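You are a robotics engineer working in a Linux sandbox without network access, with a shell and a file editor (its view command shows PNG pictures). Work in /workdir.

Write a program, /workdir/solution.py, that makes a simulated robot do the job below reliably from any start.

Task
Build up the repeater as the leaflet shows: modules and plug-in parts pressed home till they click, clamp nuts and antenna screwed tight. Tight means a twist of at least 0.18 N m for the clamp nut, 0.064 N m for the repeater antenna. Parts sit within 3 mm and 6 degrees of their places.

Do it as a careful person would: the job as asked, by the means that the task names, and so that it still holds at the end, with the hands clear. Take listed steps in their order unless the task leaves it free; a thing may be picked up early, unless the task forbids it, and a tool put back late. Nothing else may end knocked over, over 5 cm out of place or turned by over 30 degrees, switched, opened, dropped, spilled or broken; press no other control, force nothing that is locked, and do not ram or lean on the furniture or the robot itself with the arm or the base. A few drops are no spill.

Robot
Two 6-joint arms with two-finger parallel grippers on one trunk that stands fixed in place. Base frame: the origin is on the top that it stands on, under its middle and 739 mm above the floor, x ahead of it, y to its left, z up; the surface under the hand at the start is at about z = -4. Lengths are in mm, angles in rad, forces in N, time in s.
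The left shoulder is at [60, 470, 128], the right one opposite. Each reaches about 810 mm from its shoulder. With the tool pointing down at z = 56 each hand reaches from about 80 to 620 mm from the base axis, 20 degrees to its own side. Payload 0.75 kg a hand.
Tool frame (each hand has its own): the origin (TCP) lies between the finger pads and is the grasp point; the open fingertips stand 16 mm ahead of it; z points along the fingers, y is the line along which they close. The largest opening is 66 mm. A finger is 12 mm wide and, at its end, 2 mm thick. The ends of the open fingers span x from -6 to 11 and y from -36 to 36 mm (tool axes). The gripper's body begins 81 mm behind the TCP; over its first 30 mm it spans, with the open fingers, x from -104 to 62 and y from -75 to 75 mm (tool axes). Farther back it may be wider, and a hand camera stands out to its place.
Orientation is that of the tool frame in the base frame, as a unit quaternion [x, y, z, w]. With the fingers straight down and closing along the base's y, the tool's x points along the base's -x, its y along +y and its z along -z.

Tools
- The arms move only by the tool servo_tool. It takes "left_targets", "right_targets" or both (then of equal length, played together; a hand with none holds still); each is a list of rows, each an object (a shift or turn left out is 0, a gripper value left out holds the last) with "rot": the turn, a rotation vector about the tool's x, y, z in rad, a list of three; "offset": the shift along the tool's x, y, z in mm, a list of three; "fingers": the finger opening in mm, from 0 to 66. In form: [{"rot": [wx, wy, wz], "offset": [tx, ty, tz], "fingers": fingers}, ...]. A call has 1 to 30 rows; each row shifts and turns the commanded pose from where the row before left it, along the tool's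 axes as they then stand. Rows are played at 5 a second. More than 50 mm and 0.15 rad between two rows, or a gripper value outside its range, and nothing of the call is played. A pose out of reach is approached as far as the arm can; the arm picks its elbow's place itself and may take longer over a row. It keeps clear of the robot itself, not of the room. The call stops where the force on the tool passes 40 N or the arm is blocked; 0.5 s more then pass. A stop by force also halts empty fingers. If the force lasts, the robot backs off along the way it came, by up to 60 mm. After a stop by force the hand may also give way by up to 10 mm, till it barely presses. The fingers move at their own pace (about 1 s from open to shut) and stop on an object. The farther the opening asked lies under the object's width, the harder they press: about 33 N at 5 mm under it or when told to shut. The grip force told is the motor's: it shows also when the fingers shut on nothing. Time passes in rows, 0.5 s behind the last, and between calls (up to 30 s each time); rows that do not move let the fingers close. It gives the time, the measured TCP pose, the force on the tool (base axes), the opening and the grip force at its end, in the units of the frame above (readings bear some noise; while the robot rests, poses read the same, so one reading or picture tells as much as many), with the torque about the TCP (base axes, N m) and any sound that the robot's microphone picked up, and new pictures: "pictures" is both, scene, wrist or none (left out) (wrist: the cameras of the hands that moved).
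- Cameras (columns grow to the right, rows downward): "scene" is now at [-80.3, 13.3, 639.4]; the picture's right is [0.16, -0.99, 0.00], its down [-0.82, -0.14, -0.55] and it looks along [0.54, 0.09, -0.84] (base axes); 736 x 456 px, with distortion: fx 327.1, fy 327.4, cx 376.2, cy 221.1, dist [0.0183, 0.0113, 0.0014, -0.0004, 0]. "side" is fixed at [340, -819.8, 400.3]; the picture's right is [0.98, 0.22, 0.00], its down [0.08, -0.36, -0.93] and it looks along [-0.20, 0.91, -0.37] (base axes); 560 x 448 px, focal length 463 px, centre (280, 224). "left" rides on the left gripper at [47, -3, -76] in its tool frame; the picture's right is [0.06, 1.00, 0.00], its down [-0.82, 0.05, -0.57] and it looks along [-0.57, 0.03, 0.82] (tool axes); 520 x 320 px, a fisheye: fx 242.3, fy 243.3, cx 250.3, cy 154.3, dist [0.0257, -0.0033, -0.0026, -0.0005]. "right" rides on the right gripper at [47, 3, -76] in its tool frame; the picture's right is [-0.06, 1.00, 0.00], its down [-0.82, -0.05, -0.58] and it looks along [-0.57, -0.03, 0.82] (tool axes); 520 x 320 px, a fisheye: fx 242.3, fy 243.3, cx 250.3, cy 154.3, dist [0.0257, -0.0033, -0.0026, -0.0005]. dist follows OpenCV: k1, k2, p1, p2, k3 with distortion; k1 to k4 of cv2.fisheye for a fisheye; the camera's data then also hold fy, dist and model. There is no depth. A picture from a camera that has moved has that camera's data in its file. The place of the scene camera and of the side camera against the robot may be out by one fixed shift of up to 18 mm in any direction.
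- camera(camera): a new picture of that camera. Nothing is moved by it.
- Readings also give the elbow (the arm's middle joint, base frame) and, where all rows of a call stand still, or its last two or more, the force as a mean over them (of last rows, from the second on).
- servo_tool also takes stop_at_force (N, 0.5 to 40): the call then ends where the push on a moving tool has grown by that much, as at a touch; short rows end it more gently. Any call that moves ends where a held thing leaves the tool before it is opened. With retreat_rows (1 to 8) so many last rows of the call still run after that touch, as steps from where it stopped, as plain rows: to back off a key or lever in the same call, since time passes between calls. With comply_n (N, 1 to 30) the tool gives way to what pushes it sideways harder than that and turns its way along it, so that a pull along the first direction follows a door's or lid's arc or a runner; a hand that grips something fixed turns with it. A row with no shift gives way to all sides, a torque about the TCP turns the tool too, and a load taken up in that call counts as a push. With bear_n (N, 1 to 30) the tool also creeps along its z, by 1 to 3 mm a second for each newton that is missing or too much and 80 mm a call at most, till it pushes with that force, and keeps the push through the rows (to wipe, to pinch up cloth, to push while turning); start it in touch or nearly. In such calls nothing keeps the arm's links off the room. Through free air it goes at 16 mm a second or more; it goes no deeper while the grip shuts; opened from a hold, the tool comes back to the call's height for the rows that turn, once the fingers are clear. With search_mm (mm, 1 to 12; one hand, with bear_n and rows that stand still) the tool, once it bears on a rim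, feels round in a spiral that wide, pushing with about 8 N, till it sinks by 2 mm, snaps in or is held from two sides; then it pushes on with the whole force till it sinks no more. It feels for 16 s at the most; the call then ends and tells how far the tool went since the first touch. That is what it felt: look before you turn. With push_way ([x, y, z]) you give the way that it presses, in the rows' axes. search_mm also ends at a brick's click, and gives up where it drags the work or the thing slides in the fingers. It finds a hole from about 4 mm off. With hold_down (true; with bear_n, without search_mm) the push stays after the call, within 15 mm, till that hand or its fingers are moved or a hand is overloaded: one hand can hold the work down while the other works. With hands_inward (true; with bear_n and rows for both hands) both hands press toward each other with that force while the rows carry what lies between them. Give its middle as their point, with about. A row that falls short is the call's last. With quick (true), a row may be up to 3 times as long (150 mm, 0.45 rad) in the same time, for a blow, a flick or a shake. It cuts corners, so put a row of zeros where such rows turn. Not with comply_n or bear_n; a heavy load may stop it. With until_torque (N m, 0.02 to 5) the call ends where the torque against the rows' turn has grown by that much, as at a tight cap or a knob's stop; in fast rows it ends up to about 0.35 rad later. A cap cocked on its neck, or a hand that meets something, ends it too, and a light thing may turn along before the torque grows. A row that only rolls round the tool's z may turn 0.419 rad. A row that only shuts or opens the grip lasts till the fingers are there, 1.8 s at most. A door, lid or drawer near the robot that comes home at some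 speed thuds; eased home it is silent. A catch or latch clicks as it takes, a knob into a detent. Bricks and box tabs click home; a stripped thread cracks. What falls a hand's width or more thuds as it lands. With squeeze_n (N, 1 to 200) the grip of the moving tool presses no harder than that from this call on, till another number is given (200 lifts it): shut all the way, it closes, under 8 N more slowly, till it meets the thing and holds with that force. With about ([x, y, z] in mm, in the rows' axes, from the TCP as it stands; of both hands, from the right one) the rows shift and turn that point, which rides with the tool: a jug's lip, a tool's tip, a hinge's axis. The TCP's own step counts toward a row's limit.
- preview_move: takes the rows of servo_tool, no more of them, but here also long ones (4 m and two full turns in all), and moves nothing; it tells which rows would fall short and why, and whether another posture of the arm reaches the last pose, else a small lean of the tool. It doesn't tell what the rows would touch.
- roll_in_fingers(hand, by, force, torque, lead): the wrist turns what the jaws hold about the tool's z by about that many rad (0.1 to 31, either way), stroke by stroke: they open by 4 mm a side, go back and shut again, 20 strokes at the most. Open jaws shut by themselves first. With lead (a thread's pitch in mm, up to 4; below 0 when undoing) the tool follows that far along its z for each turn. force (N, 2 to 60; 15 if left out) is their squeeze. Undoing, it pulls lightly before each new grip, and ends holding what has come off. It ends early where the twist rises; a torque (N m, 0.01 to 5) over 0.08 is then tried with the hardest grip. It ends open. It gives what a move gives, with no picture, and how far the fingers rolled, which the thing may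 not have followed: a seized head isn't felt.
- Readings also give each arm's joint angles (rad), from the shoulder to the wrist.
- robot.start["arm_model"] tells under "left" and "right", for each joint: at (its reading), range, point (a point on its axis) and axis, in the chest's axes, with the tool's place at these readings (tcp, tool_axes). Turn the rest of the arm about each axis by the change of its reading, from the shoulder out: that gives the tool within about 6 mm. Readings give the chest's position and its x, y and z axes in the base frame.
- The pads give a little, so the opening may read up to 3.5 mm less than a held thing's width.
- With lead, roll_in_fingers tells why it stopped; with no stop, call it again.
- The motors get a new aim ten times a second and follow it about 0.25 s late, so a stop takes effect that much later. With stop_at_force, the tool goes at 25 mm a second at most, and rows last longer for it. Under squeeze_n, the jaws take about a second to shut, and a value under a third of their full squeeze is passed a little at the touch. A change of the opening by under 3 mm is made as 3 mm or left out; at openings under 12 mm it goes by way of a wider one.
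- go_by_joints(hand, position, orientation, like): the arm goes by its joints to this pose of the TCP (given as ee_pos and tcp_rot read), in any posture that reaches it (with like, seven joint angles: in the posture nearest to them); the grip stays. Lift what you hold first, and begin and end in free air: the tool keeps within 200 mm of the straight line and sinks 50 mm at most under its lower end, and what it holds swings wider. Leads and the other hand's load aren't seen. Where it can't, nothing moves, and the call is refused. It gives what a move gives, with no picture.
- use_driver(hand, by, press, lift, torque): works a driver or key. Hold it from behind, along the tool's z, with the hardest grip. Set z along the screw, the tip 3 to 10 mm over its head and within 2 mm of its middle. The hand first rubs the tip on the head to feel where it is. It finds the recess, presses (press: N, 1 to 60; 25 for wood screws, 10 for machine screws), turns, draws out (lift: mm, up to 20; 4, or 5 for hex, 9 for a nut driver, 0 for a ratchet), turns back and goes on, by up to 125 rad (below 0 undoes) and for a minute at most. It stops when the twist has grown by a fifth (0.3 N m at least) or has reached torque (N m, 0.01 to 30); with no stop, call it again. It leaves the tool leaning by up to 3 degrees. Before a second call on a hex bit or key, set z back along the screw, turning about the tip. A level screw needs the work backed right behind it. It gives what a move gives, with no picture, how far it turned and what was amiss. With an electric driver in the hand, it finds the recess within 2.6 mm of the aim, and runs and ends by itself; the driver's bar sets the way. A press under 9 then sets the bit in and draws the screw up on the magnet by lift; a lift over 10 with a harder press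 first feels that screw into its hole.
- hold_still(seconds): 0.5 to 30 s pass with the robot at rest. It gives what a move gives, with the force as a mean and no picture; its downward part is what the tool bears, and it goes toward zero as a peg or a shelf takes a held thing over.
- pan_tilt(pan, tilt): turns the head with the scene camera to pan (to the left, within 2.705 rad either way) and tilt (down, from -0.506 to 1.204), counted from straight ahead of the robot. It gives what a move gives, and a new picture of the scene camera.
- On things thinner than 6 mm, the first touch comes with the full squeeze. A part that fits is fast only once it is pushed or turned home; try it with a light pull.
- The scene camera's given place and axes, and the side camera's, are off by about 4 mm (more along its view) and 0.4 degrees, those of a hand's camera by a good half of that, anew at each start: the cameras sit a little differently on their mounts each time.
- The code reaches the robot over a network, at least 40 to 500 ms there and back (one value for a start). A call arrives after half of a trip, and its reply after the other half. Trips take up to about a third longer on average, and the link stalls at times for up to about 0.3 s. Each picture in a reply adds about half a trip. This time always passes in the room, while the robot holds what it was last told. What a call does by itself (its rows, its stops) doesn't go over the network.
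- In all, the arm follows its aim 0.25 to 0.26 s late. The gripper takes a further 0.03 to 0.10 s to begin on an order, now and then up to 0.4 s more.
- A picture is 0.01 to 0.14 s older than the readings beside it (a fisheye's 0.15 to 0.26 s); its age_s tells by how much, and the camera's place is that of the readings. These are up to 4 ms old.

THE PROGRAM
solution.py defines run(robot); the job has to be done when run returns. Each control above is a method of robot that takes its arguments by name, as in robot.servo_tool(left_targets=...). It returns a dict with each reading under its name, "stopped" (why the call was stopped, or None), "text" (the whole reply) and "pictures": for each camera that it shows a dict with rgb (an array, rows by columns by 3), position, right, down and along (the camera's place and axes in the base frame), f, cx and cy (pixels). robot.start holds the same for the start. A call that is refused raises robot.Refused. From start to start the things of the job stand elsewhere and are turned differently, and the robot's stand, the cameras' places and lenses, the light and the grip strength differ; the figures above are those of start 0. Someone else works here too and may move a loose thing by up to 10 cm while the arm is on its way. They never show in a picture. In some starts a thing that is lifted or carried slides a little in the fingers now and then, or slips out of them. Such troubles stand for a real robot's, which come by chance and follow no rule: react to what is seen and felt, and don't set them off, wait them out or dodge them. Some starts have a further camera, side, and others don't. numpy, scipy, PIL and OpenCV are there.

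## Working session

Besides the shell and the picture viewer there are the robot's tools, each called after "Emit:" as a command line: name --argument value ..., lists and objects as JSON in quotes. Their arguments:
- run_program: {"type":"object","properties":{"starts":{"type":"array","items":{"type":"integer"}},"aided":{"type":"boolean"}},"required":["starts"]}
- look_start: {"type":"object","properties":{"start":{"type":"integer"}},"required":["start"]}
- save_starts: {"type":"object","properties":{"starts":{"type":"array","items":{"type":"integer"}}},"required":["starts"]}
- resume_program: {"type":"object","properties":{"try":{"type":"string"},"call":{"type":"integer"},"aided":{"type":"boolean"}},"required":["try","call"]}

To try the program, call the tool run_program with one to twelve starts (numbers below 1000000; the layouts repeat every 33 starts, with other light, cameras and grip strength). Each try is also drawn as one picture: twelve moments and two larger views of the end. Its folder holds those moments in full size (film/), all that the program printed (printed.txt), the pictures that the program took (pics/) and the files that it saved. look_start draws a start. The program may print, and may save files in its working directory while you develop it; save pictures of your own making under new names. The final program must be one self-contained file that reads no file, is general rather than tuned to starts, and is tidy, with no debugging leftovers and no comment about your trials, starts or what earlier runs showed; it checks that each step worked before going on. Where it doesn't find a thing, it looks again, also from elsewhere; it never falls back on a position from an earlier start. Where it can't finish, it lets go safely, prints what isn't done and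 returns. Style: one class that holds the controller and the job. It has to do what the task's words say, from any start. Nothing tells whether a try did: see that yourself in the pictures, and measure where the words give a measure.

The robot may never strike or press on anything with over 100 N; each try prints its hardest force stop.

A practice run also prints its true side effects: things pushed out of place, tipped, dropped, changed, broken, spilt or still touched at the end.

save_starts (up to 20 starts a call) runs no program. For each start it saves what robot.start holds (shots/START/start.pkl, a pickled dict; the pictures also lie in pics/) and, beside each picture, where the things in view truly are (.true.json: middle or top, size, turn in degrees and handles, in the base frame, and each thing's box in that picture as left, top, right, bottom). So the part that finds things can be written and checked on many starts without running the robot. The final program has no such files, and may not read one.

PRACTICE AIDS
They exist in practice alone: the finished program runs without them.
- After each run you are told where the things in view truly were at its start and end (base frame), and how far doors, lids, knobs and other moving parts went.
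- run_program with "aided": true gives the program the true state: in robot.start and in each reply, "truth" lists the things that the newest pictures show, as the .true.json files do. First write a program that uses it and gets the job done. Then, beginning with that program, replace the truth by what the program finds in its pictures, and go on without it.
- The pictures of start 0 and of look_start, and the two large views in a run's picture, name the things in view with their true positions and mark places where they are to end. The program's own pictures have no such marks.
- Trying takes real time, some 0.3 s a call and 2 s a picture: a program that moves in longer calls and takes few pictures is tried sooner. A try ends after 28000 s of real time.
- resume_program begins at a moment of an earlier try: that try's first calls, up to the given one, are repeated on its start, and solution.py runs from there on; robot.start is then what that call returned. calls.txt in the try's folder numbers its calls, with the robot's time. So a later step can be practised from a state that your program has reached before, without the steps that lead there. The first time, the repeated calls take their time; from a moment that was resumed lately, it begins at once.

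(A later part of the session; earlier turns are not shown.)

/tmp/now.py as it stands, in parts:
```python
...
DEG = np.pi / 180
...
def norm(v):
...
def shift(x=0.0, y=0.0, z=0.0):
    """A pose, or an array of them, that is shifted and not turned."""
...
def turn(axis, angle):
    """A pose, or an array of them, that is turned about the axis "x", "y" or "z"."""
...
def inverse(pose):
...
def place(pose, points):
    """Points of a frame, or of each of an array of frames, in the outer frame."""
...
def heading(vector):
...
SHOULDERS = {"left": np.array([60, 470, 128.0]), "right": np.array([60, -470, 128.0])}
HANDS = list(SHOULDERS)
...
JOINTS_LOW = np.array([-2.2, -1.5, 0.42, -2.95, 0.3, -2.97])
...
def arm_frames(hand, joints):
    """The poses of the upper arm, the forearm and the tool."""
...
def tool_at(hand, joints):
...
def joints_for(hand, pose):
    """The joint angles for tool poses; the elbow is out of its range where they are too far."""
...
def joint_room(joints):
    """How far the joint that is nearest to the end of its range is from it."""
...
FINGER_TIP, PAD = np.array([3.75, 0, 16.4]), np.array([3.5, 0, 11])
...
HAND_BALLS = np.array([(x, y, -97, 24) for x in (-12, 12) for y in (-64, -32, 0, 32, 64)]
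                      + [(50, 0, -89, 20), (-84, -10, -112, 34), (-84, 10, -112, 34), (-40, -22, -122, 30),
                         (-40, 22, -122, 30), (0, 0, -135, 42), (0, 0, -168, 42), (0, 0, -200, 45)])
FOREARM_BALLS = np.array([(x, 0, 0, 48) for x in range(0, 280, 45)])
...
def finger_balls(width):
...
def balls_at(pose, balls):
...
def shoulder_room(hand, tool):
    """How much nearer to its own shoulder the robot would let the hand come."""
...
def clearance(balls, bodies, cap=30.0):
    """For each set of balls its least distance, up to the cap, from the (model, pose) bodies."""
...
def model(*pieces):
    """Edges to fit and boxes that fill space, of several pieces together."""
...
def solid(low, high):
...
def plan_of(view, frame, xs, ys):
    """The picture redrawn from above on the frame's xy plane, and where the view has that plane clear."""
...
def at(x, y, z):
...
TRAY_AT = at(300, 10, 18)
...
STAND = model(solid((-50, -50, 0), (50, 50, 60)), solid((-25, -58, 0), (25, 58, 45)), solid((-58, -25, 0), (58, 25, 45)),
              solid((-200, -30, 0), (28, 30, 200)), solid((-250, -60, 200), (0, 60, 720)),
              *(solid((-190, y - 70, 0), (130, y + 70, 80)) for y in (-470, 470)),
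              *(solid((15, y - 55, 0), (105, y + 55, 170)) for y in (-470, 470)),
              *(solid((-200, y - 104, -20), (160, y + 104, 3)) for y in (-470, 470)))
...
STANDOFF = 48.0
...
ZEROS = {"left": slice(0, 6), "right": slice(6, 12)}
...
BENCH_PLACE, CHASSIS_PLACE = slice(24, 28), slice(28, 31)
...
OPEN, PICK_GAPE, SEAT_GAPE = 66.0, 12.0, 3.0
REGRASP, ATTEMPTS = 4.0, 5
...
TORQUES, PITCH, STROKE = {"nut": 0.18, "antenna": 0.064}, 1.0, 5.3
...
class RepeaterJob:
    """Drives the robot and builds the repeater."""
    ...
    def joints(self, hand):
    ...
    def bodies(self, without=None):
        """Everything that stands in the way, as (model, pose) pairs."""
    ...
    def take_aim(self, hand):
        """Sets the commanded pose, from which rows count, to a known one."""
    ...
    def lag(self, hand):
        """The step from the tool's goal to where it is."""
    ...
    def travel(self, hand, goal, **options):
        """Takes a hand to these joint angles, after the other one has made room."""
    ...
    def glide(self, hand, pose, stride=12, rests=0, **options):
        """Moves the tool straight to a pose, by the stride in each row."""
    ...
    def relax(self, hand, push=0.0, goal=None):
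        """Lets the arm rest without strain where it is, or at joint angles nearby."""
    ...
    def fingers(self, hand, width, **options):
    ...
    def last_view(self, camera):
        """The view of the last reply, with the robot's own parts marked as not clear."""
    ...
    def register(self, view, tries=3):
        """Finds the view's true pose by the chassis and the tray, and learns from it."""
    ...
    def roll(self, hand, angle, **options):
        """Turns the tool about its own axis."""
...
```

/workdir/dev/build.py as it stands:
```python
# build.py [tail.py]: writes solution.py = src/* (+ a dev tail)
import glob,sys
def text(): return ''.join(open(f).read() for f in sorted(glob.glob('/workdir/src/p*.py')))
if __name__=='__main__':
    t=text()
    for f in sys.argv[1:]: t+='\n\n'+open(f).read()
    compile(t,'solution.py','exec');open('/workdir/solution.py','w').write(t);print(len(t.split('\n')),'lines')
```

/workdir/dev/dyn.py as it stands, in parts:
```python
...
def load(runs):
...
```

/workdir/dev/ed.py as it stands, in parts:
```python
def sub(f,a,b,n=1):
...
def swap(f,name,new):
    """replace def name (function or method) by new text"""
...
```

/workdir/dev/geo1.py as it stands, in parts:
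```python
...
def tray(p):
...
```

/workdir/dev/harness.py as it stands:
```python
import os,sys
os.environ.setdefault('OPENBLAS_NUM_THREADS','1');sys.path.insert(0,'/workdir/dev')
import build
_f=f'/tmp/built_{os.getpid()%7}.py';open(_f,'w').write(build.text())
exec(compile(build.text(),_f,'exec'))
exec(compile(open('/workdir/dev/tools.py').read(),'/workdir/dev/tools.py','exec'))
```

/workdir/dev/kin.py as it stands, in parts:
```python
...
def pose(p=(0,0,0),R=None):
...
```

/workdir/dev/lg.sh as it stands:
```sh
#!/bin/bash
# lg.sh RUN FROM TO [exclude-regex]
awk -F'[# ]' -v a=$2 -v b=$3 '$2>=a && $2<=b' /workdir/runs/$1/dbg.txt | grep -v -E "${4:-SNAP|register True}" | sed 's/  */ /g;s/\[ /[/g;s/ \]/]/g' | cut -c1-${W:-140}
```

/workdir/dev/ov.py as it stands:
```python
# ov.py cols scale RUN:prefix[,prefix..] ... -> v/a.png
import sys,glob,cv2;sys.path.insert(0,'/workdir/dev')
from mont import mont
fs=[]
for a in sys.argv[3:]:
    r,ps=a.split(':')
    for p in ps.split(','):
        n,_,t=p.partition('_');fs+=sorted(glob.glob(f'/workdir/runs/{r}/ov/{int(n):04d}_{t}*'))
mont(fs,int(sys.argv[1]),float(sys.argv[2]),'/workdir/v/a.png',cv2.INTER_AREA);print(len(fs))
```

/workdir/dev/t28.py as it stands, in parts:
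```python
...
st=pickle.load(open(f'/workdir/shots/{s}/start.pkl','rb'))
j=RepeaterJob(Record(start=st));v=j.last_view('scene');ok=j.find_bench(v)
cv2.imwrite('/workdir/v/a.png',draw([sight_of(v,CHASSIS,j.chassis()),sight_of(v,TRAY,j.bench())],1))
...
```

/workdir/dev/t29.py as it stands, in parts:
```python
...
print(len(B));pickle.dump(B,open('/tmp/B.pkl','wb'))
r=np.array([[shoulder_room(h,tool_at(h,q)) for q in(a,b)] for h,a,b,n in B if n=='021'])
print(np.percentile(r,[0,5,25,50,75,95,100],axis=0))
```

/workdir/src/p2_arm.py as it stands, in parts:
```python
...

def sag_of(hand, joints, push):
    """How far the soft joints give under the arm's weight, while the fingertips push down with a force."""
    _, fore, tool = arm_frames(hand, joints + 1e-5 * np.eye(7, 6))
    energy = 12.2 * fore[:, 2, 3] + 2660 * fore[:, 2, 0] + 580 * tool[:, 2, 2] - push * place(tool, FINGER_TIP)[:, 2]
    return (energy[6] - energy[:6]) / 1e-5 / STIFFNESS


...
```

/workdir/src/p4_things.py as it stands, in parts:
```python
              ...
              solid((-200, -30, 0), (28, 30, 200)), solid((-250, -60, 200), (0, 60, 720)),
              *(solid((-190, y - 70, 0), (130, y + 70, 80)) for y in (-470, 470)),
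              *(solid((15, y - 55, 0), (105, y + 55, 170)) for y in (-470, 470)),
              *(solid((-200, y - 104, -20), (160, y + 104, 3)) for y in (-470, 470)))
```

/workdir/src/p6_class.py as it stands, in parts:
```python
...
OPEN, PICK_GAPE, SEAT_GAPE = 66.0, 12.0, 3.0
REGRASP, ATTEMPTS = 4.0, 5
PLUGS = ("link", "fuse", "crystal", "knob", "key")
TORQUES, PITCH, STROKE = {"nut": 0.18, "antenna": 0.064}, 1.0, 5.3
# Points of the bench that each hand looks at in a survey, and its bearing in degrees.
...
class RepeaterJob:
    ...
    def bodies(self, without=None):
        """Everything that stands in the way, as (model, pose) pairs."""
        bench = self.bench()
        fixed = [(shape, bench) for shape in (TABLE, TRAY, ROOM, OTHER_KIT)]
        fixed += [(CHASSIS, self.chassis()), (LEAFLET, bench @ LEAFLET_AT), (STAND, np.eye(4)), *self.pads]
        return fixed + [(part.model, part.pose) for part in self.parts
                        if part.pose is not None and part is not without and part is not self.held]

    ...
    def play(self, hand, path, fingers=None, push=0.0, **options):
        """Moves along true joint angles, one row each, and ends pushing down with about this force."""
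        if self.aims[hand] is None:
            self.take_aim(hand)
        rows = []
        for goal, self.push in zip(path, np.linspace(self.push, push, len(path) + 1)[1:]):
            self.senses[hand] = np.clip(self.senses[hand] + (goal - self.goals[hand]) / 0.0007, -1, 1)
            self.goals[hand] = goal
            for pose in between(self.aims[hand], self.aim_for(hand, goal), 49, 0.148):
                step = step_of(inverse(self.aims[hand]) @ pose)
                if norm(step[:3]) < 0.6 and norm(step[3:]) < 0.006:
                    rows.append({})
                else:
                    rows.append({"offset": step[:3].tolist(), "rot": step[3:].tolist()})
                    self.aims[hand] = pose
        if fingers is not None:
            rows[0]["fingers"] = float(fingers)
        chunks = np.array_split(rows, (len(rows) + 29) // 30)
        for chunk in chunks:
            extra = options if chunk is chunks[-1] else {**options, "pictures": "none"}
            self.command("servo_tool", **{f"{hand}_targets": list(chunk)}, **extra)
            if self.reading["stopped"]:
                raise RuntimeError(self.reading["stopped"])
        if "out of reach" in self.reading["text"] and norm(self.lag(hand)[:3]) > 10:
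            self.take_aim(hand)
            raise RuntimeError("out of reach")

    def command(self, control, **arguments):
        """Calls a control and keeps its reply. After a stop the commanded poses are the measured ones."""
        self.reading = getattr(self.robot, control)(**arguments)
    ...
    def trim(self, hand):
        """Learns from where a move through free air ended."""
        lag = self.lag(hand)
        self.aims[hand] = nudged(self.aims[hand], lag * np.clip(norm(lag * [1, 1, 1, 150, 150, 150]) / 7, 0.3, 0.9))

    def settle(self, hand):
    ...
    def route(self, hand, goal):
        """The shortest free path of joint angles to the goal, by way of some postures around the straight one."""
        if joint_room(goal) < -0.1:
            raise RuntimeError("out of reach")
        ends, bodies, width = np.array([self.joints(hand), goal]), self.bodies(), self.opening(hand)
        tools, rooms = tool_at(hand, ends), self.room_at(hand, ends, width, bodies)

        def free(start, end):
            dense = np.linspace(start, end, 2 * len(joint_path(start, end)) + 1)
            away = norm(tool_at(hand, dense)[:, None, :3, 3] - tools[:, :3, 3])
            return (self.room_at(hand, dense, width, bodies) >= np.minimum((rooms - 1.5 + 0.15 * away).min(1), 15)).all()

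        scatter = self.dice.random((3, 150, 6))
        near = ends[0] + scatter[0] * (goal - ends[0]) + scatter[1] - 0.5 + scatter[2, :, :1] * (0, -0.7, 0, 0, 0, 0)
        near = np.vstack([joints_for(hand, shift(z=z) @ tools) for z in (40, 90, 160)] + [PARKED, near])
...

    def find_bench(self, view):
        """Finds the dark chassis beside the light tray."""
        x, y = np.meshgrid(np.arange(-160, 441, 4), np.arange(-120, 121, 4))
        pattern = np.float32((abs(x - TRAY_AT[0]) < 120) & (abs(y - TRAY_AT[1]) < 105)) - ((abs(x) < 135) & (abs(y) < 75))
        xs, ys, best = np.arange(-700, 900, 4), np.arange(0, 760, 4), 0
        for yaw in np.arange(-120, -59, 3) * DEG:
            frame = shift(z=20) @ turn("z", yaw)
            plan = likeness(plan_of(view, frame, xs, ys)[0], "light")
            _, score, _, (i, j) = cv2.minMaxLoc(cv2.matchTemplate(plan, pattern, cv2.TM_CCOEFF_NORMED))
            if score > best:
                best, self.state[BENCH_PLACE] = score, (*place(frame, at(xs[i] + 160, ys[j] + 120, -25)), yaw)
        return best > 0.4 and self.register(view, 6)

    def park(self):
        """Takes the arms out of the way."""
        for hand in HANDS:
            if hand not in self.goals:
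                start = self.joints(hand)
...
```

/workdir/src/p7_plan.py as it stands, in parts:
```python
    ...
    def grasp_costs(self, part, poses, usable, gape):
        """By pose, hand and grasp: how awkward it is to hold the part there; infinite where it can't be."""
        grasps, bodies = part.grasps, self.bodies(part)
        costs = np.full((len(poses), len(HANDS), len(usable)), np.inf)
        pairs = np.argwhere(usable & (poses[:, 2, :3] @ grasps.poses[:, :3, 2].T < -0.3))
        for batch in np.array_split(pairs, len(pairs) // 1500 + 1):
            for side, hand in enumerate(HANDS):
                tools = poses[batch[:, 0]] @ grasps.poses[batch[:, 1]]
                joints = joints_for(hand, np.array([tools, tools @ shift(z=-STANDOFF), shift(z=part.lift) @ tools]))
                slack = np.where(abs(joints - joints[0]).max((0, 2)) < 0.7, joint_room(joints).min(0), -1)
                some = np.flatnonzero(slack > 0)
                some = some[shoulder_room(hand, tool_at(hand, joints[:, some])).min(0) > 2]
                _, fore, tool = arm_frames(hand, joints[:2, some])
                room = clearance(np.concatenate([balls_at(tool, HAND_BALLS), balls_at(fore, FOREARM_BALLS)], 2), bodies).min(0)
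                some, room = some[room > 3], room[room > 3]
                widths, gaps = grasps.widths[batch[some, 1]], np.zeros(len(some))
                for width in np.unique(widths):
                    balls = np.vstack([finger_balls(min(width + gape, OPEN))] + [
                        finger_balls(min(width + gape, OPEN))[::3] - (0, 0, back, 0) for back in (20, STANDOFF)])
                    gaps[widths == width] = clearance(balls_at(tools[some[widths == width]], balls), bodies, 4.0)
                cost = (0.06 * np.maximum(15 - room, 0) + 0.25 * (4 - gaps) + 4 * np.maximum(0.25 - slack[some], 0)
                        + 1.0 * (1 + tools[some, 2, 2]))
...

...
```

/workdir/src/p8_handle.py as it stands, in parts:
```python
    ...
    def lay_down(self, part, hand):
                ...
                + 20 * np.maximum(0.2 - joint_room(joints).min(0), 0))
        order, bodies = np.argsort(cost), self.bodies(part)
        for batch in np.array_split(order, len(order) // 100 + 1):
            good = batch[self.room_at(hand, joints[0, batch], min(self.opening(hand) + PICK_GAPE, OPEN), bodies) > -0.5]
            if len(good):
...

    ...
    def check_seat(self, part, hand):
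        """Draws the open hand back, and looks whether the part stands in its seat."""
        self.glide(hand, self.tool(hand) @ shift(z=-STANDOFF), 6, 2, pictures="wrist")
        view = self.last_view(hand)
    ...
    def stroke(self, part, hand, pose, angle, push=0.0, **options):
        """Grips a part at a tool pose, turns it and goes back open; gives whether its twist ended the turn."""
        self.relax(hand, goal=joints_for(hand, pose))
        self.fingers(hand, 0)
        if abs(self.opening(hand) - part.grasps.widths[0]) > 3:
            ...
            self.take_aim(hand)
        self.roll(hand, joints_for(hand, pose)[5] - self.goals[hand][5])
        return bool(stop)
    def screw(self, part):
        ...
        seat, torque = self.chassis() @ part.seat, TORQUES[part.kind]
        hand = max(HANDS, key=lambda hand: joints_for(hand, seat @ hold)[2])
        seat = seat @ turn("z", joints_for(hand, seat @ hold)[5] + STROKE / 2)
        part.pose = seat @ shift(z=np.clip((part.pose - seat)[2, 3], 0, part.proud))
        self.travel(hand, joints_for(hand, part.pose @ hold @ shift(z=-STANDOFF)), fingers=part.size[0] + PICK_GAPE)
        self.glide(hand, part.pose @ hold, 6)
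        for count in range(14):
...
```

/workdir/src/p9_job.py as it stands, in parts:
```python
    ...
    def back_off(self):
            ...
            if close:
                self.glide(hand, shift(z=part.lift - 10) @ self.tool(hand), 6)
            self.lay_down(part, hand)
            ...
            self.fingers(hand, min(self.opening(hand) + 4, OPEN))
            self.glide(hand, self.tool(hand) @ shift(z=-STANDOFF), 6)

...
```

```bash
cd /workdir/dev && cat > e1.py <<'E'
from ed import *
swap('p2','shoulder_room','')
sub('p4','''              *(solid((-190, y - 70, 0), (130, y + 70, 80)) for y in (-470, 470)),
              *(solid((15, y - 55, 0), (105, y + 55, 170)) for y in (-470, 470)),
              *(solid((-200, y - 104, -20), (160, y + 104, 3)) for y in (-470, 470)))
''','''              *(solid((-200, y - 104, 0), (60, y + 104, 80)) for y in (-470, 470)))
ARM_BASE = model(*(solid((-x, -y, -20), (x, y, z)) for x, y, z in ((104, 43, 80), (43, 104, 80), (58, 24, 200), (24, 58, 200))))
ARM_BASES = [(ARM_BASE, shift(*shoulder[:2]) @ turn("z", angle)) for shoulder in SHOULDERS.values() for angle in (0, np.pi / 4)]
''')
sub('p6','(STAND, np.eye(4)), *self.pads]','(STAND, np.eye(4)), *ARM_BASES, *self.pads]')
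swap('p6','room_at','''
    def own_room(self, hand, joints, width):
        """How much nearer to the arm's base the robot, which goes by its readings, would let the hand come."""
        tools = tool_at(hand, joints - self.state[ZEROS[hand]])
        return clearance(balls_at(tools, np.r_[HAND_BALLS, finger_balls(width)]), ARM_BASES, 40.0) - 10

    def room_at(self, hand, joints, width, bodies):
        """How much room the arm has at each of these joint angles; less than none where it would pick another posture."""
        _, fore, tool = arm_frames(hand, joints)
        balls = [balls_at(tool, np.r_[HAND_BALLS, finger_balls(width)]), balls_at(fore, FOREARM_BALLS)]
        if self.held:
            balls.append(balls_at(tool @ self.grip, self.held.balls))
        room = np.minimum(clearance(np.concatenate(balls, -2), bodies), self.own_room(hand, joints, width))
        return np.where(abs(joints_for(hand, tool) - joints).max(-1) < 0.01, room, -99)
''')
sub('p6','''tools, rooms = tool_at(hand, ends), self.room_at(hand, ends, width, bodies)
''','''tools = tool_at(hand, ends)
        ends = joints_for(hand, tools)
        rooms = self.room_at(hand, ends, width, bodies)
''')
sub('p6','''                raise RuntimeError(self.reading["stopped"])
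        if "out of reach" in self.reading["text"] and norm(self.lag(hand)[:3]) > 10:
            self.take_aim(hand)
            raise RuntimeError("out of reach")
''','''                raise RuntimeError(self.reading["stopped"])
            if "out of reach" in self.reading["text"]:
                self.jolted.add(hand)
                if norm(self.lag(hand) * LEVER) > 10 + push:
                    self.take_aim(hand)
                    raise RuntimeError("out of reach")
''')
sub('p6','''np.clip(norm(lag * [1, 1, 1, 150, 150, 150]) / 7, 0.3, 0.9))
''','''np.clip(norm(lag * LEVER) / 7, 0.3, 0.9))
        if norm(lag * LEVER) > 9:
            self.jolted.add(hand)
''')
sub('p6','REGRASP, ATTEMPTS = 4.0, 5\n','REGRASP, ATTEMPTS = 4.0, 5\nLEVER = np.array([1, 1, 1, 150, 150, 150])\n')
sub('p7','''                some = some[shoulder_room(hand, tool_at(hand, joints[:, some])).min(0) > 2]
''','')
sub('p7','''                    balls = np.vstack([finger_balls(min(width + gape, OPEN))] + [
                        finger_balls(min(width + gape, OPEN))[::3] - (0, 0, back, 0) for back in (20, STANDOFF)])
                    gaps[widths == width] = clearance(balls_at(tools[some[widths == width]], balls), bodies, 4.0)
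''','''                    opening, alike = min(width + gape, OPEN), some[widths == width]
                    balls = np.vstack([finger_balls(opening)]
                                      + [finger_balls(opening)[::3] - (0, 0, back, 0) for back in (20, STANDOFF)])
                    gaps[widths == width] = np.minimum(clearance(balls_at(tools[alike], balls), bodies, 4.0),
                                                       self.own_room(hand, joints[:, alike], opening).min(0))
''')
sub('p8','''        order, bodies = np.argsort(cost), self.bodies(part)
''','''        order, bodies = np.argsort(cost), self.bodies(part)
        order = order[joint_room(joints[:, order]).min(0) > -0.05]
''')
swap('p6','find_bench','''
    def find_bench(self, view):
        """Finds the dark chassis beside the light tray."""
        x, y = np.meshgrid(np.arange(-160, 441, 4), np.arange(-120, 121, 4))
        pattern = np.float32((abs(x - TRAY_AT[0]) < 120) & (abs(y - TRAY_AT[1]) < 105)) - 0.4 * ((abs(x) < 135) & (abs(y) < 75))
        xs, ys, guesses = np.arange(-700, 900, 4), np.arange(0, 760, 4), []
        for yaw in np.arange(-120, -59, 3) * DEG:
            frame = shift(z=20) @ turn("z", yaw)
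            scores = cv2.matchTemplate(plan_of(view, frame, xs, ys)[0].mean(2), np.float32(pattern), cv2.TM_CCOEFF_NORMED)
            guesses += [(scores[j, i], *place(frame, at(xs[i] + 160, ys[j] + 120, -25)), yaw)
                        for j, i in np.argwhere(scores == ndimage.maximum_filter(scores, 15))]
        for _, *self.state[BENCH_PLACE] in sorted(guesses, reverse=True)[:25]:
            if self.register(view, 6):
                return True
        self.state[BENCH_PLACE] = 0
        return False
''')
sub('p2','''def sag_of(''','''def leaned(hand, pose):
    """The tool pose, leaned about the fingertips as little as brings it well within reach."""
    pivot = shift(*place(pose, FINGER_TIP)) @ turn("z", heading(pose[:3, 3] - SHOULDERS[hand]))
    poses = pivot @ turn("y", -np.arange(0, 0.4, 0.004)) @ inverse(pivot) @ pose
    return poses[np.argmax(joints_for(hand, poses)[:, 2] > JOINTS_LOW[2] + 0.08)]


def sag_of(''')
sub('p8','''        self.glide(hand, self.tool(hand) @ shift(z=-STANDOFF), 6, 2, pictures="wrist")''','''        self.glide(hand, leaned(hand, self.tool(hand) @ shift(z=-STANDOFF)), 6, 2, pictures="wrist")''')
sub('p9','''            self.glide(hand, self.tool(hand) @ shift(z=-STANDOFF), 6)''','''            self.glide(hand, leaned(hand, self.tool(hand) @ shift(z=-STANDOFF)), 6)''')
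sub('p9','''self.glide(hand, shift(z=part.lift - 10) @ self.tool(hand), 6)''','''self.glide(hand, leaned(hand, shift(z=part.lift - 10) @ self.tool(hand)), 6)''')
sub('p8','''        self.relax(hand, goal=joints_for(hand, pose))
        self.fingers(hand, 0)''','''        start = joints_for(hand, leaned(hand, pose))
        self.relax(hand, goal=start)
        self.fingers(hand, 0)''')
sub('p8','''self.roll(hand, joints_for(hand, pose)[5] - self.goals[hand][5])''','''self.roll(hand, start[5] - self.goals[hand][5])''')
sub('p8','''        hand = max(HANDS, key=lambda hand: joints_for(hand, seat @ hold)[2])
        seat = seat @ turn("z", joints_for(hand, seat @ hold)[5] + STROKE / 2)''','''        hand = min(HANDS, key=lambda hand: norm(seat[:3, 3] - SHOULDERS[hand]))
        seat = seat @ turn("z", joints_for(hand, seat @ hold)[5] + STROKE / 2)''')
sub('p8','''        self.travel(hand, joints_for(hand, part.pose @ hold @ shift(z=-STANDOFF)), fingers=part.size[0] + PICK_GAPE)
        self.glide(hand, part.pose @ hold, 6)''','''        above = leaned(hand, part.pose @ hold @ shift(z=-STANDOFF))
        self.travel(hand, joints_for(hand, above), fingers=part.size[0] + PICK_GAPE)
        self.glide(hand, leaned(hand, part.pose @ hold), 6)''')
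E
python e1.py && cat > t26.py <<'E'
from harness import *
g=RepeaterJob.register;N=[0]
def reg(*a):N[0]+=1;return g(*a)
RepeaterJob.register=reg
for s in range(40):
    st=pickle.load(open(f'/workdir/shots/{s}/start.pkl','rb'));N[0]=0
    j=RepeaterJob(Record(start=st));v=j.last_view('scene');ok=j.find_bench(v)
    print(s,int(ok),N[0],end=' | ')
E
python t26.py; cd ..; python dev/sum.py 'nut|orange|fuse' 020_start142;  python dev/sum.py 'orange|teal|antenna' 020_start136; python dev/sum.py 'module' 020_start139; python dev/sum.py 'teal|purple|brown' 020_start157
```

```text
0 1 1 | 1 1 1 | 2 1 1 | 3 1 1 | 4 1 1 | 5 1 1 | 6 1 1 | 7 1 1 | 8 1 1 | 9 1 1 | 10 1 1 | 11 1 1 | 12 1 1 | 13 1 1 | 14 1 1 | 15 1 1 | 16 1 1 | 17 1 1 | 18 1 1 | 19 1 1 | 20 1 1 | 21 1 1 | 22 1 1 | 23 1 1 | 24 1 1 | 25 1 1 | 26 1 1 | 27 1 1 | 28 1 1 | 29 1 1 | 30 1 1 | 31 1 1 | 32 1 1 | 33 1 1 | 34 1 1 | 35 1 1 | 36 1 1 | 37 1 1 | 38 1 1 | 39 1 1 | 142#200 left clamp nut: i96 i95 Prw25 -0>0 SLID1/0 Plw25 -22>-22 set7 !the fingers are blocked i91 i94 Plw25 1>0 SLID0/1 (0.3,-0.5 h6.7 f10) s.11F s.11F s.11F s.11F s.11F s.11F s.11F s.11T s.19T 264s 
142#311 right clamp nut: i90 i93 Prw25 -0>0 SLID3/0 (-0.5,-0.1 h5.7 f13) s.11F s.11F s.11F s.11F s.11F s.11F s.11T s.19F s.19T 187s 
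142#399 orange link: i89 NOPLAN plan_drag i91 Plw44 -15>-15 set-3 Plw44 -23>68 set4 !the fingers are blocked i66 i81 Plw44 21>0 Plw44 -45>45 !it is not where it was i71 i50 i53 SEARCH i72 i49 i52 SEARCH survey SEARCH !it is not seen survey SEARCH i43 i34 SEARCH !it is not seen survey SEARCH i77 i87 Plw44 30>-22 SLID1/1 (-0.0,-1.6 h1.6 f6) <snap> H13:-0 522s 
142#574 rear fuse: i84 NOPLAN plan_drag i0 SEARCH i89 Prw26 22>23 set-2 Plw26 -38>52 SLID3/1 (0.3,0.0 h6.5 f14) H13:6 H18:6 <snap> H23:0 133s 
142#620 front fuse: i89 Prw26 -7>-8 Plw26 -52>38 set0 !the fingers are blocked i86 Plw26 -45>45 SLID3/1 SLID0/0 (0.3,1.1 h2.5 f8) H13:-0 H15:-2 H17:-2 H22:-2 H27:-2 p6:2 p8:2 p13:2 <snap> p18:0 165s 
136#326 orange link: i89 SEARCH Prw44 0>0 SLID4/1 Plw44 -30>60 !it is not where it was i66 i46 SEARCH i69 i73 Plw44 -9>-38 Plw44 -30>60 (-0.3,0.3 h2.0 f5) H13:1 <snap> H18:-0 206s 
136#541 teal crystal: i0 SEARCH i89 NOPLAN plan_drag !the fingers can't get at it i91 NOPLAN plan_drag i88 Prw20 -38>52 (0.3,-0.5 h2.0 f7) H13:2 H18:2 <snap> H23:1 128s 
136#908 antenna: i78 Prw12 -15>-15 SLID4/8 (4.2,2.6 h-0.1 f2) (-2.0,-0.1 h0.9 f-1) SLID0/1 (3.5,2.4 h-0.2 f3) (4.4,2.3 h-0.2 f0) (-1.8,-1.1 h0.7 f1) SLID0/1 (4.7,1.6 h0.1 f1) (3.7,2.3 h0.4 f1) (0.6,2.0 h6.7 f14) (-3.1,-2.5 h5.2 f13) (6.3,1.7 h5.5 f3) (2.8,1.0 h3.8 f1) (1.4,0.4 h6.9 f11) !it does not stand in its seat i44 i36 SEARCH i88 Prw12 -30>60 SLID13/1 !it is not seen in the fingers lay_down SLID3/25 i84 Prw12 -30>60 (-0.2,0.1 h3.2 f7) s.04T s.07F s.07F s.07F s.07F s.04F s.04F s.04T s.07T 363s 
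139#19 power module: i99 i98 Plw60 20>-70 Plw32 50>-40 (-0.0,0.2 h20.2 f2) p6:13 p11:11 p13:9 p15:7 <snap> p17:2 109s 
139#58 receiver module: i97 i93 Plw60 20>-70 Plw32 50>-40 SLID5/0 (0.5,-0.0 h20.5 f3) p6:11 p8:10 p13:9 <snap> p18:0 93s 
139#95 control module: i98 i96 i97 Plw60 30>-60 Plw32 -70>20 (0.3,1.0 h18.5 f3) p6:10 p11:9 <snap> p16:0 109s 
139#136 transmitter module: i99 i99 i91 Plw60 40>-50 Plw32 50>-40 (-0.2,1.3 h23.2 f4) (-1.3,2.7 h24.9 f5) (-0.2,1.5 h23.4 f4) (-1.5,2.8 h24.8 f4) (-0.3,1.7 h23.6 f4) (-0.3,1.7 h24.0 f4) (-0.0,1.5 h23.0 f4) (-0.6,2.4 h24.0 f5) (-0.7,1.7 h24.1 f3) (-0.7,1.6 h24.2 f4) SLID1/4 (-0.2,-0.1 h23.1 f3) (-0.0,2.0 h23.1 f4) (-0.4,2.3 h24.5 f3) (1.2,2.6 h24.9 f5) !it does not go in lay_down SLID0/2 i92 i95 Plw32 -20>-20 (0.4,0.7 h17.6 f2) p6:22 p11:12 p13:9 p15:8 <snap> p20:0 252s 
157#521 teal crystal: i52 i47 i41 SEARCH i50 SEARCH survey SEARCH !it is not seen survey SEARCH i60 i61 Prw20 -22>-23 SLID12/2 SLID9/3 Plw20 -38>52 !it is not where it was i87 Plw20 -45>45 SLID1/1 (0.1,0.4 h1.9 f8) H13:2 <snap> H18:1 315s 
157#595 purple crystal: i83 NOPLAN plan_drag i0 SEARCH i85 Plw20 -15>-15 !it is not where it was i82 Plw20 -15>-15 SLID8/1 SLID7/9 SLID4/7 (-0.5,0.5 h4.9 f14) (-0.6,-1.5 h5.0 f16) (0.7,0.4 h5.2 f13) (0.4,0.2 h6.1 f15) (0.6,-0.6 h4.8 f19) (0.1,0.2 h6.1 f18) (-0.6,2.7 h5.9 f14) (0.7,-2.5 h5.3 f19) (1.7,2.3 h5.1 f19) (-0.8,-1.5 h5.0 f20) (-0.0,-0.1 h5.6 f15) (-0.1,-3.7 h5.5 f18) (0.7,0.1 h5.1 f20) (2.3,2.4 h5.8 f18) !it does not go in lay_down i84 Plw20 -0>0 Plw20 -45>45 SLID1/1 (0.3,0.6 h1.7 f7) H13:2 <snap> H18:0 342s 
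157#731 brown crystal: i76 i76 Prw20 -38>52 SLID0/1 (-0.6,0.5 h1.7 f7) H13:2 H18:2 H23:1 <snap> 69s 
```

```bash
cd /workdir; W=150 dev/lg.sh 020_start139 160 182 'SNAP' ; W=150 dev/lg.sh 020_start139 205 215 'SNAP|register'; W=150 dev/lg.sh 020_start139 245 262; python dev/ov.py 2 .6 020_start139:165,215
```

```text
#160 463 register True [0.49, 0.95, 0.84, 0.83, 0.74] [6.0, 50.0, 50.0, 75.0, 54.0] [0.4 -0.1 0.5 -0.1 0. 0.] [-0.4 0.1 -0.1]
#160 463 grip 0.81/130 [0. -0.5 -0.1 0.2 -0.2 -0.1]
#163 468 register True [0.0, 0.96, 0.77, 0.82, 0.79] [0.0, 60.0, 45.0, 54.0, 70.0] [0.2 -0.1 0.1 -0.1 0. 0.] [-0.3 0.1 -0.2]
#163 468 grip 0.84/128 [0. -0.5 -0.2 0.5 -0.2 0.]
#163 468 miss [-0.2 1.3 23.2 0.8 -0.4 0.1] [-1.3 -1.3 4.5]
#168 474 register True [0.2, 0.96, 0.78, 0.8, 0.8] [3.0, 57.0, 45.0, 55.0, 57.0] [0.1 -0. 0. 0. 0. 0.] [-0.4 0.2 -0.2]
#168 474 grip 0.83/128 [0. -0.5 -0.2 0.7 -0.1 0.1]
#168 474 miss [-1.3 2.7 24.9 0.4 -0.6 0.1] [-3. 2.6 5.3]
#173 481 register True [0.0, 0.96, 0.77, 0.8, 0.77] [0.0, 61.0, 45.0, 54.0, 64.0] [-0.1 -0.1 0.2 -0. -0. -0.] [-0.3 0.1 -0.2]
#173 481 grip 0.83/129 [0.1 -0.4 -0.2 0.9 -0.2 0.2]
#173 481 miss [-0.2 1.5 23.4 0.7 -0.3 -0.1] [-1.1 -1.6 4.3]
#178 487 register True [0.24, 0.96, 0.77, 0.78, 0.8] [4.0, 58.0, 45.0, 55.0, 56.0] [-0.1 0. -0.2 0. 0. -0.] [-0.2 0.1 -0.2]
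#178 487 grip 0.82/128 [0. -0.5 -0.2 0.8 -0.1 0.3]
#178 487 miss [-1.5 2.8 24.8 0.4 -0.4 0.2] [-1.6 -1.2 4.4]
#208 527 grip 0.79/152 [0. -0. -0. 2.6 -0. 0.5]
#208 527 miss [-0.7 1.6 24.2 0.5 -0.7 -0.] [-0.8 -1.2 3.7]
#213 534 SLID 0.61/140 [-0.2 -1.1 0.6 3.5 0. 0.2]
#213 534 miss [-0.2 -0.1 23.1 1.2 -0. -0.9] [-3.6 5.4 2.9]
#246 602 fingers 0 -> 31.6 off [0.5 -0.3 -0.7] moved [0.3 0.1 -0.4] 31.1
#247 605 grip 0.84/114 [0. 0.6 -0.1 0.1 0.1 -0.]
#248 611 grip 0.85/114 [0.1 0.5 0. 0.2 0.3 -0.1]
#249 613 grip 0.85/114 [0.1 0.5 -0. 0. 0.2 -0.1]
#252 618 grip 0.85/114 [0.1 0.5 0. 0.1 0.2 -0.1]
#252 618 miss [0.4 0.7 17.6 0.5 -0.1 0.] [4.7 -9.1 2.4]
#255 622 fingers 37 -> 36.8 off [0.2 0.2 -0.8] moved [0.3 -0.5 -0.] 0.0
#256 625 check_seat 0.90/106 [0.4 0.9 11.2 0.4 0.1 -0.2]
#259 631 press left 6 [-0.2 -0.1 21.8] [5.8 -7.2 4.2]
#260 633 press left 11 [-0.7 2.3 12.5] [-9.9 16.6 -2.9]
#261 635 press left 13 [0.5 -0.1 9.4] [5.6 -11. 14.]
#262 636 press left 15 [0. -0. 8.4] [-5.4 11.5 12.4]Traceback (most recent call last):
  File "/workdir/dev/ov.py", line 9, in <module>
    mont(fs,int(sys.argv[1]),float(sys.argv[2]),'/workdir/v/a.png',cv2.INTER_AREA);print(len(fs))
    ~~~~^^^^^^^^^^^^^^^^^^^^^^^^^^^^^^^^^^^^^^^^^^^^^^^^^^^^^^^^^^^^^^^^^^^^^^^^^^
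  File "/workdir/dev/mont.py", line 5, in mont
    h=max(i.shape[0] for i in ims);w=max(i.shape[1] for i in ims)
ValueError: max() iterable argument is empty
```

View /workdir/v/a.png

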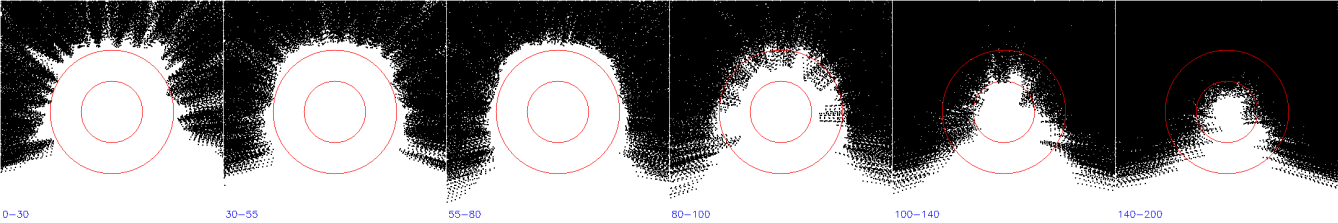

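```bash
cd /workdir; W=130 dev/lg.sh 020_start136 908 942 ; W=130 dev/lg.sh 020_start136 974 1000; cd dev; python cr.py 6 200 130+ 020_start136:antenna:909:921 020_start136:antenna:979:996
```

```text
#908 3009 check_seat 0.93/31 [-0.4 -0.3 0.8 -2.5 -2.1 -0.8]
#908 3009 DONE plan key
#908 3009 BEGIN antenna
#909 3013 inspect antenna right 0.78 True [390. 88. 48.] [0. 0. 1.] [0.83]
#909 3013 PLAN antenna right w12 c0.1 g0.0 -15>-15 seat
#911 3023 pick 0.88/37 [0.6 1.1 0.3 0.2 -0.2 -0.4]
#914 3029 fingers 0 -> 12.4 off [0.4 0.6 -0.1] moved [0. -0.1 -0.3] 27.3
#915 3031 SLID 0.72/54 [-3.5 -1.8 -0.9 -4.3 6.9 0.]
#916 3036 grip 0.66/54 [-0.6 -0.2 -0. 0.2 0.4 0.]
#917 3038 grip 0.65/54 [-0.7 -0.3 0.1 0.3 0.4 -0.]
#920 3044 grip 0.68/54 [1.2 0.5 -0.4 0.5 -1. 0.]
#920 3044 miss [4.2 2.6 -0.1 0. -1.4 -0.2] [1.7 4.6 1.8]
#925 3052 grip 0.74/54 [-0.8 -0.3 0. 0.2 0.8 0.]
#925 3052 miss [-2. -0.1 0.9 -0.5 1.6 -0.2] [0.9 -0.9 -1.2]
#930 3060 SLID 0.61/54 [0.3 0.3 -0.2 0.8 -0.3 0.]
#930 3060 miss [3.5 2.4 -0.2 0.5 -1.3 -0.] [1.4 3. 3.3]
#935 3068 grip 0.66/54 [0.9 0.7 -0.1 1.1 -1.1 -0.]
#935 3068 miss [4.4 2.3 -0.2 0.8 -1.4 -0.2] [4.3 8.6 0.3]
#940 3076 grip 0.76/54 [-1.4 -0.6 0.2 -0.6 1.8 -0.]
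#940 3076 miss [-1.8 -1.1 0.7 -1.7 2.7 -0.2] [6.8 13.2 1.3]
#975 3135 grip 0.65/54 [0.9 0.3 -0.1 0.1 -0.8 -0.]
#975 3135 miss [1.4 0.4 6.9 -0. 0.1 0.] [1.3 5.5 11.2]
#978 3140 fingers 17 -> 17.4 off [0.2 0. 0.] moved [0.5 -0.7 0.] 0.0
#979 3142 check_seat 0.18/49 [-0.2 3.3 7.1 4.4 1.2 0.1]
#979 3142 MISHAP it does not stand in its seat
#981 3149 inspect antenna right 0.44 True [116. -43. 80.] [0. 0. 1.] [0.49]
#982 3156 inspect antenna right 0.36 True [124. -42. 59.] [-0. -1. 0.] [0.34, 0.37]
#984 3170 SEARCH antenna [182. -45. 26.] .44 .45 .25 .00 .90*
#985 3174 inspect antenna right 0.88 True [183. -45. 26.] [-0. -1. -0.] [0.88]
#985 3174 PLAN antenna right w12 c1.0 g0.0 -30>60 seat
#986 3182 pick 0.85/49 [-0.3 -2.7 -3. -1.6 -0.1 -0.]
#989 3188 fingers 0 -> 12.4 off [-1.5 -0.1 -0.2] moved [0.2 0.4 -0.] 26.8
#990 3191 SLID 0.33/50 [-6. -10.6 -5.3 0.1 -0.7 -0.]
#990 3191 MISHAP it is not seen in the fingers
#991 3192 CALL lay_down
#992 3196 SLID 0.55/26 [-0.8 -2.7 -0.6 22. -11.9 0.3]
#996 3203 fingers 25 -> 25.4 off [0.3 0.5 0.3] moved [-0.5 -0.3 -0.2] 0.0
#998 3210 inspect antenna right 0.84 True [117. -132. 7.] [-0. -1. -0.] [0.84]
#998 3210 PLAN antenna right w12 c1.7 g0.6 -30>60 seat
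#999 3215 pick 0.79/52 [0.5 0.4 -0.7 -0.3 -0.2 -0.]
13
```

View /workdir/v/a.png

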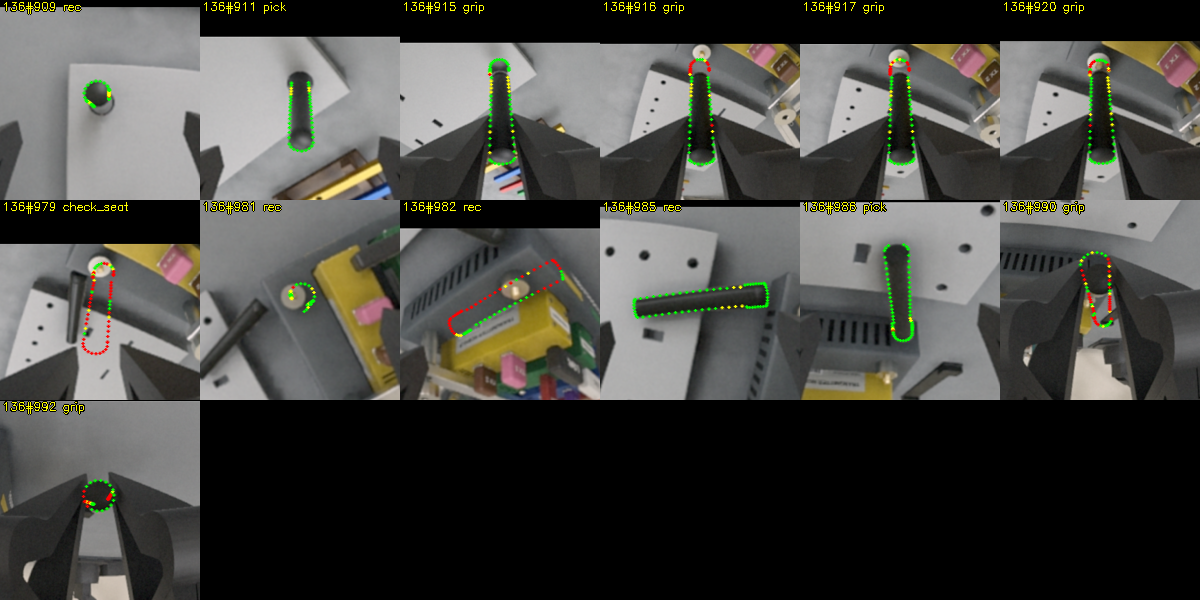

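```bash
cd /workdir; W=130 dev/lg.sh 020_start142 215 230 ; W=130 dev/lg.sh 020_start142 412 470;  W=130 dev/lg.sh 020_start142 636 648; cd dev; python cr.py 6 200 110+ 020_start142:nut:217:229:pick,rec 020_start142:orange:425:470:pick,rec 020_start142:fuse:636:650:pick,rec
```

```text
#215 660 fingers 37 -> 37.6 off [0. 0.1 -0.] moved [0.2 -0.1 -0.] 0.1
#216 662 PLAN left clamp nut left w25 c0.2 g0.0 -22>-22 seat
#220 682 pick 0.94/39 [-1.5 3. 0.2 -0. -0. -0.7]
#222 686 settle [-1.7 -1.2 6.6] [-5.7 16.9 18.7]
#224 689 MISHAP the fingers are blocked
#226 692 fingers 42 -> 41.8 off [0.8 -1.1 0.4] moved [-0.4 -1.2 0.3] 0.0
#228 700 inspect left clamp nut left 0.91 False [-14. -203. 7.] [0. -0. 1.] [0.91]
#229 706 inspect left clamp nut left 0.94 True [-14. -203. 9.] [0. -0. 1.] [0.91, 0.96]
#229 706 PLAN left clamp nut left w25 c0.6 g0.6 1>0 seat
#230 712 pick 0.73/42 [-0.4 -0.7 -0.7 -0.1 0. -0.7]
#413 1113 pick 0.83/93 [-1.4 -1.1 1. -0.2 -0.2 -0.1]
#415 1117 settle [-0.3 1.7 -3.1] [10.3 -6.5 3.2]
#418 1121 fingers 0 -> 42.8 off [-0.9 2.4 -1.5] moved [-3.1 -3.3 1.] 32.8
#419 1124 grip 0.74/112 [0. -0.4 2. -0.6 0.4 0.2]
#420 1130 grip 0.76/113 [0. -0.4 2. -1.9 0.2 0.3]
#424 1135 fingers 56 -> 55.8 off [0.1 -0.4 -0.] moved [-0.1 0.3 0.1] 0.0
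#425 1137 PLAN orange link left w44 c1.3 g0.6 -23>68 seat
#427 1146 pick 0.49/79 [-2.4 -3.4 -5.5 0.4 14.3 -0.5]
#429 1150 settle [-2.3 0.7 4.5] [-4.2 13.2 13.8]
#431 1153 MISHAP the fingers are blocked
#433 1157 fingers 60 -> 59.8 off [1.6 -1.7 0.5] moved [-0.9 -0.4 0.1] 0.1
#435 1164 inspect orange link left 0.66 True [-8. -197. 7.] [0. -1. 0.] [0.66]
#436 1170 inspect orange link left 0.81 True [-8. -197. 13.] [0.4 -0.9 0.] [0.76, 0.86]
#436 1170 PLAN orange link left w44 c7.4 g1.2 21>0 [-20. -200. 6.]
#437 1176 pick 0.81/92 [0.7 -0.4 -0.3 0.1 0.2 0.]
#440 1182 fingers 0 -> 42.8 off [0.2 -0.5 0.6] moved [0.4 0.1 -0.] 33.3
#441 1184 grip 0.84/98 [0.3 0.8 -0.1 0.4 -0.2 0.3]
#442 1189 grip 0.83/98 [0.1 1. -0.2 0.8 0.3 0.5]
#446 1195 fingers 56 -> 55.8 off [0.2 -0.5 -0.2] moved [-0.3 -0.1 0.] 0.1
#447 1197 PLAN orange link left w44 c1.6 g0.6 -45>45 seat
#448 1202 pick 0.33/69 [-4.5 1.5 6.1 0.2 0.4 0.]
#448 1202 MISHAP it is not where it was
#450 1208 inspect orange link left 0.71 True [-22. -198. 5.] [-0. 0. 1.] [0.71]
#451 1215 inspect orange link left 0.50 True [-23. -200. 6.] [-0. 0. 1.] [0.69, 0.39]
#453 1228 inspect orange link left 0.53 True [-21. -199. 6.] [-0. 0. 1.] [0.72, 0.36, 0.55]
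#455 1239 SEARCH orange link [-19. -201. 7.] .64* .65 .64 .65 .15 .17 .09 .08
#456 1247 inspect orange link left 0.72 True [-16. -202. 3.] [-0.1 -0.2 1.] [0.72]
#458 1256 inspect orange link left 0.49 True [-22. -199. 4.] [-0. -0. 1.] [0.58, 0.43]
#460 1268 inspect orange link left 0.52 True [-20. -199. 5.] [-0. 0. 1.] [0.57, 0.44, 0.57]
#460 1268 SEARCH orange link None .14 .17 .09 .10 .12 .08
#460 1268 CALL survey
#636 1900 PLAN front fuse left w26 c2.6 g0.6 -52>38 seat
#640 1917 pick 0.87/31 [3. 0.4 -2.6 -0.2 -0.3 0.1]
#642 1922 settle [6.7 0.2 0.5] [-1.6 13.7 8.]
#644 1924 MISHAP the fingers are blocked
#646 1927 fingers 42 -> 41.8 off [-0. 0. -0.] moved [-0.3 0.1 0.1] 0.3
15
```

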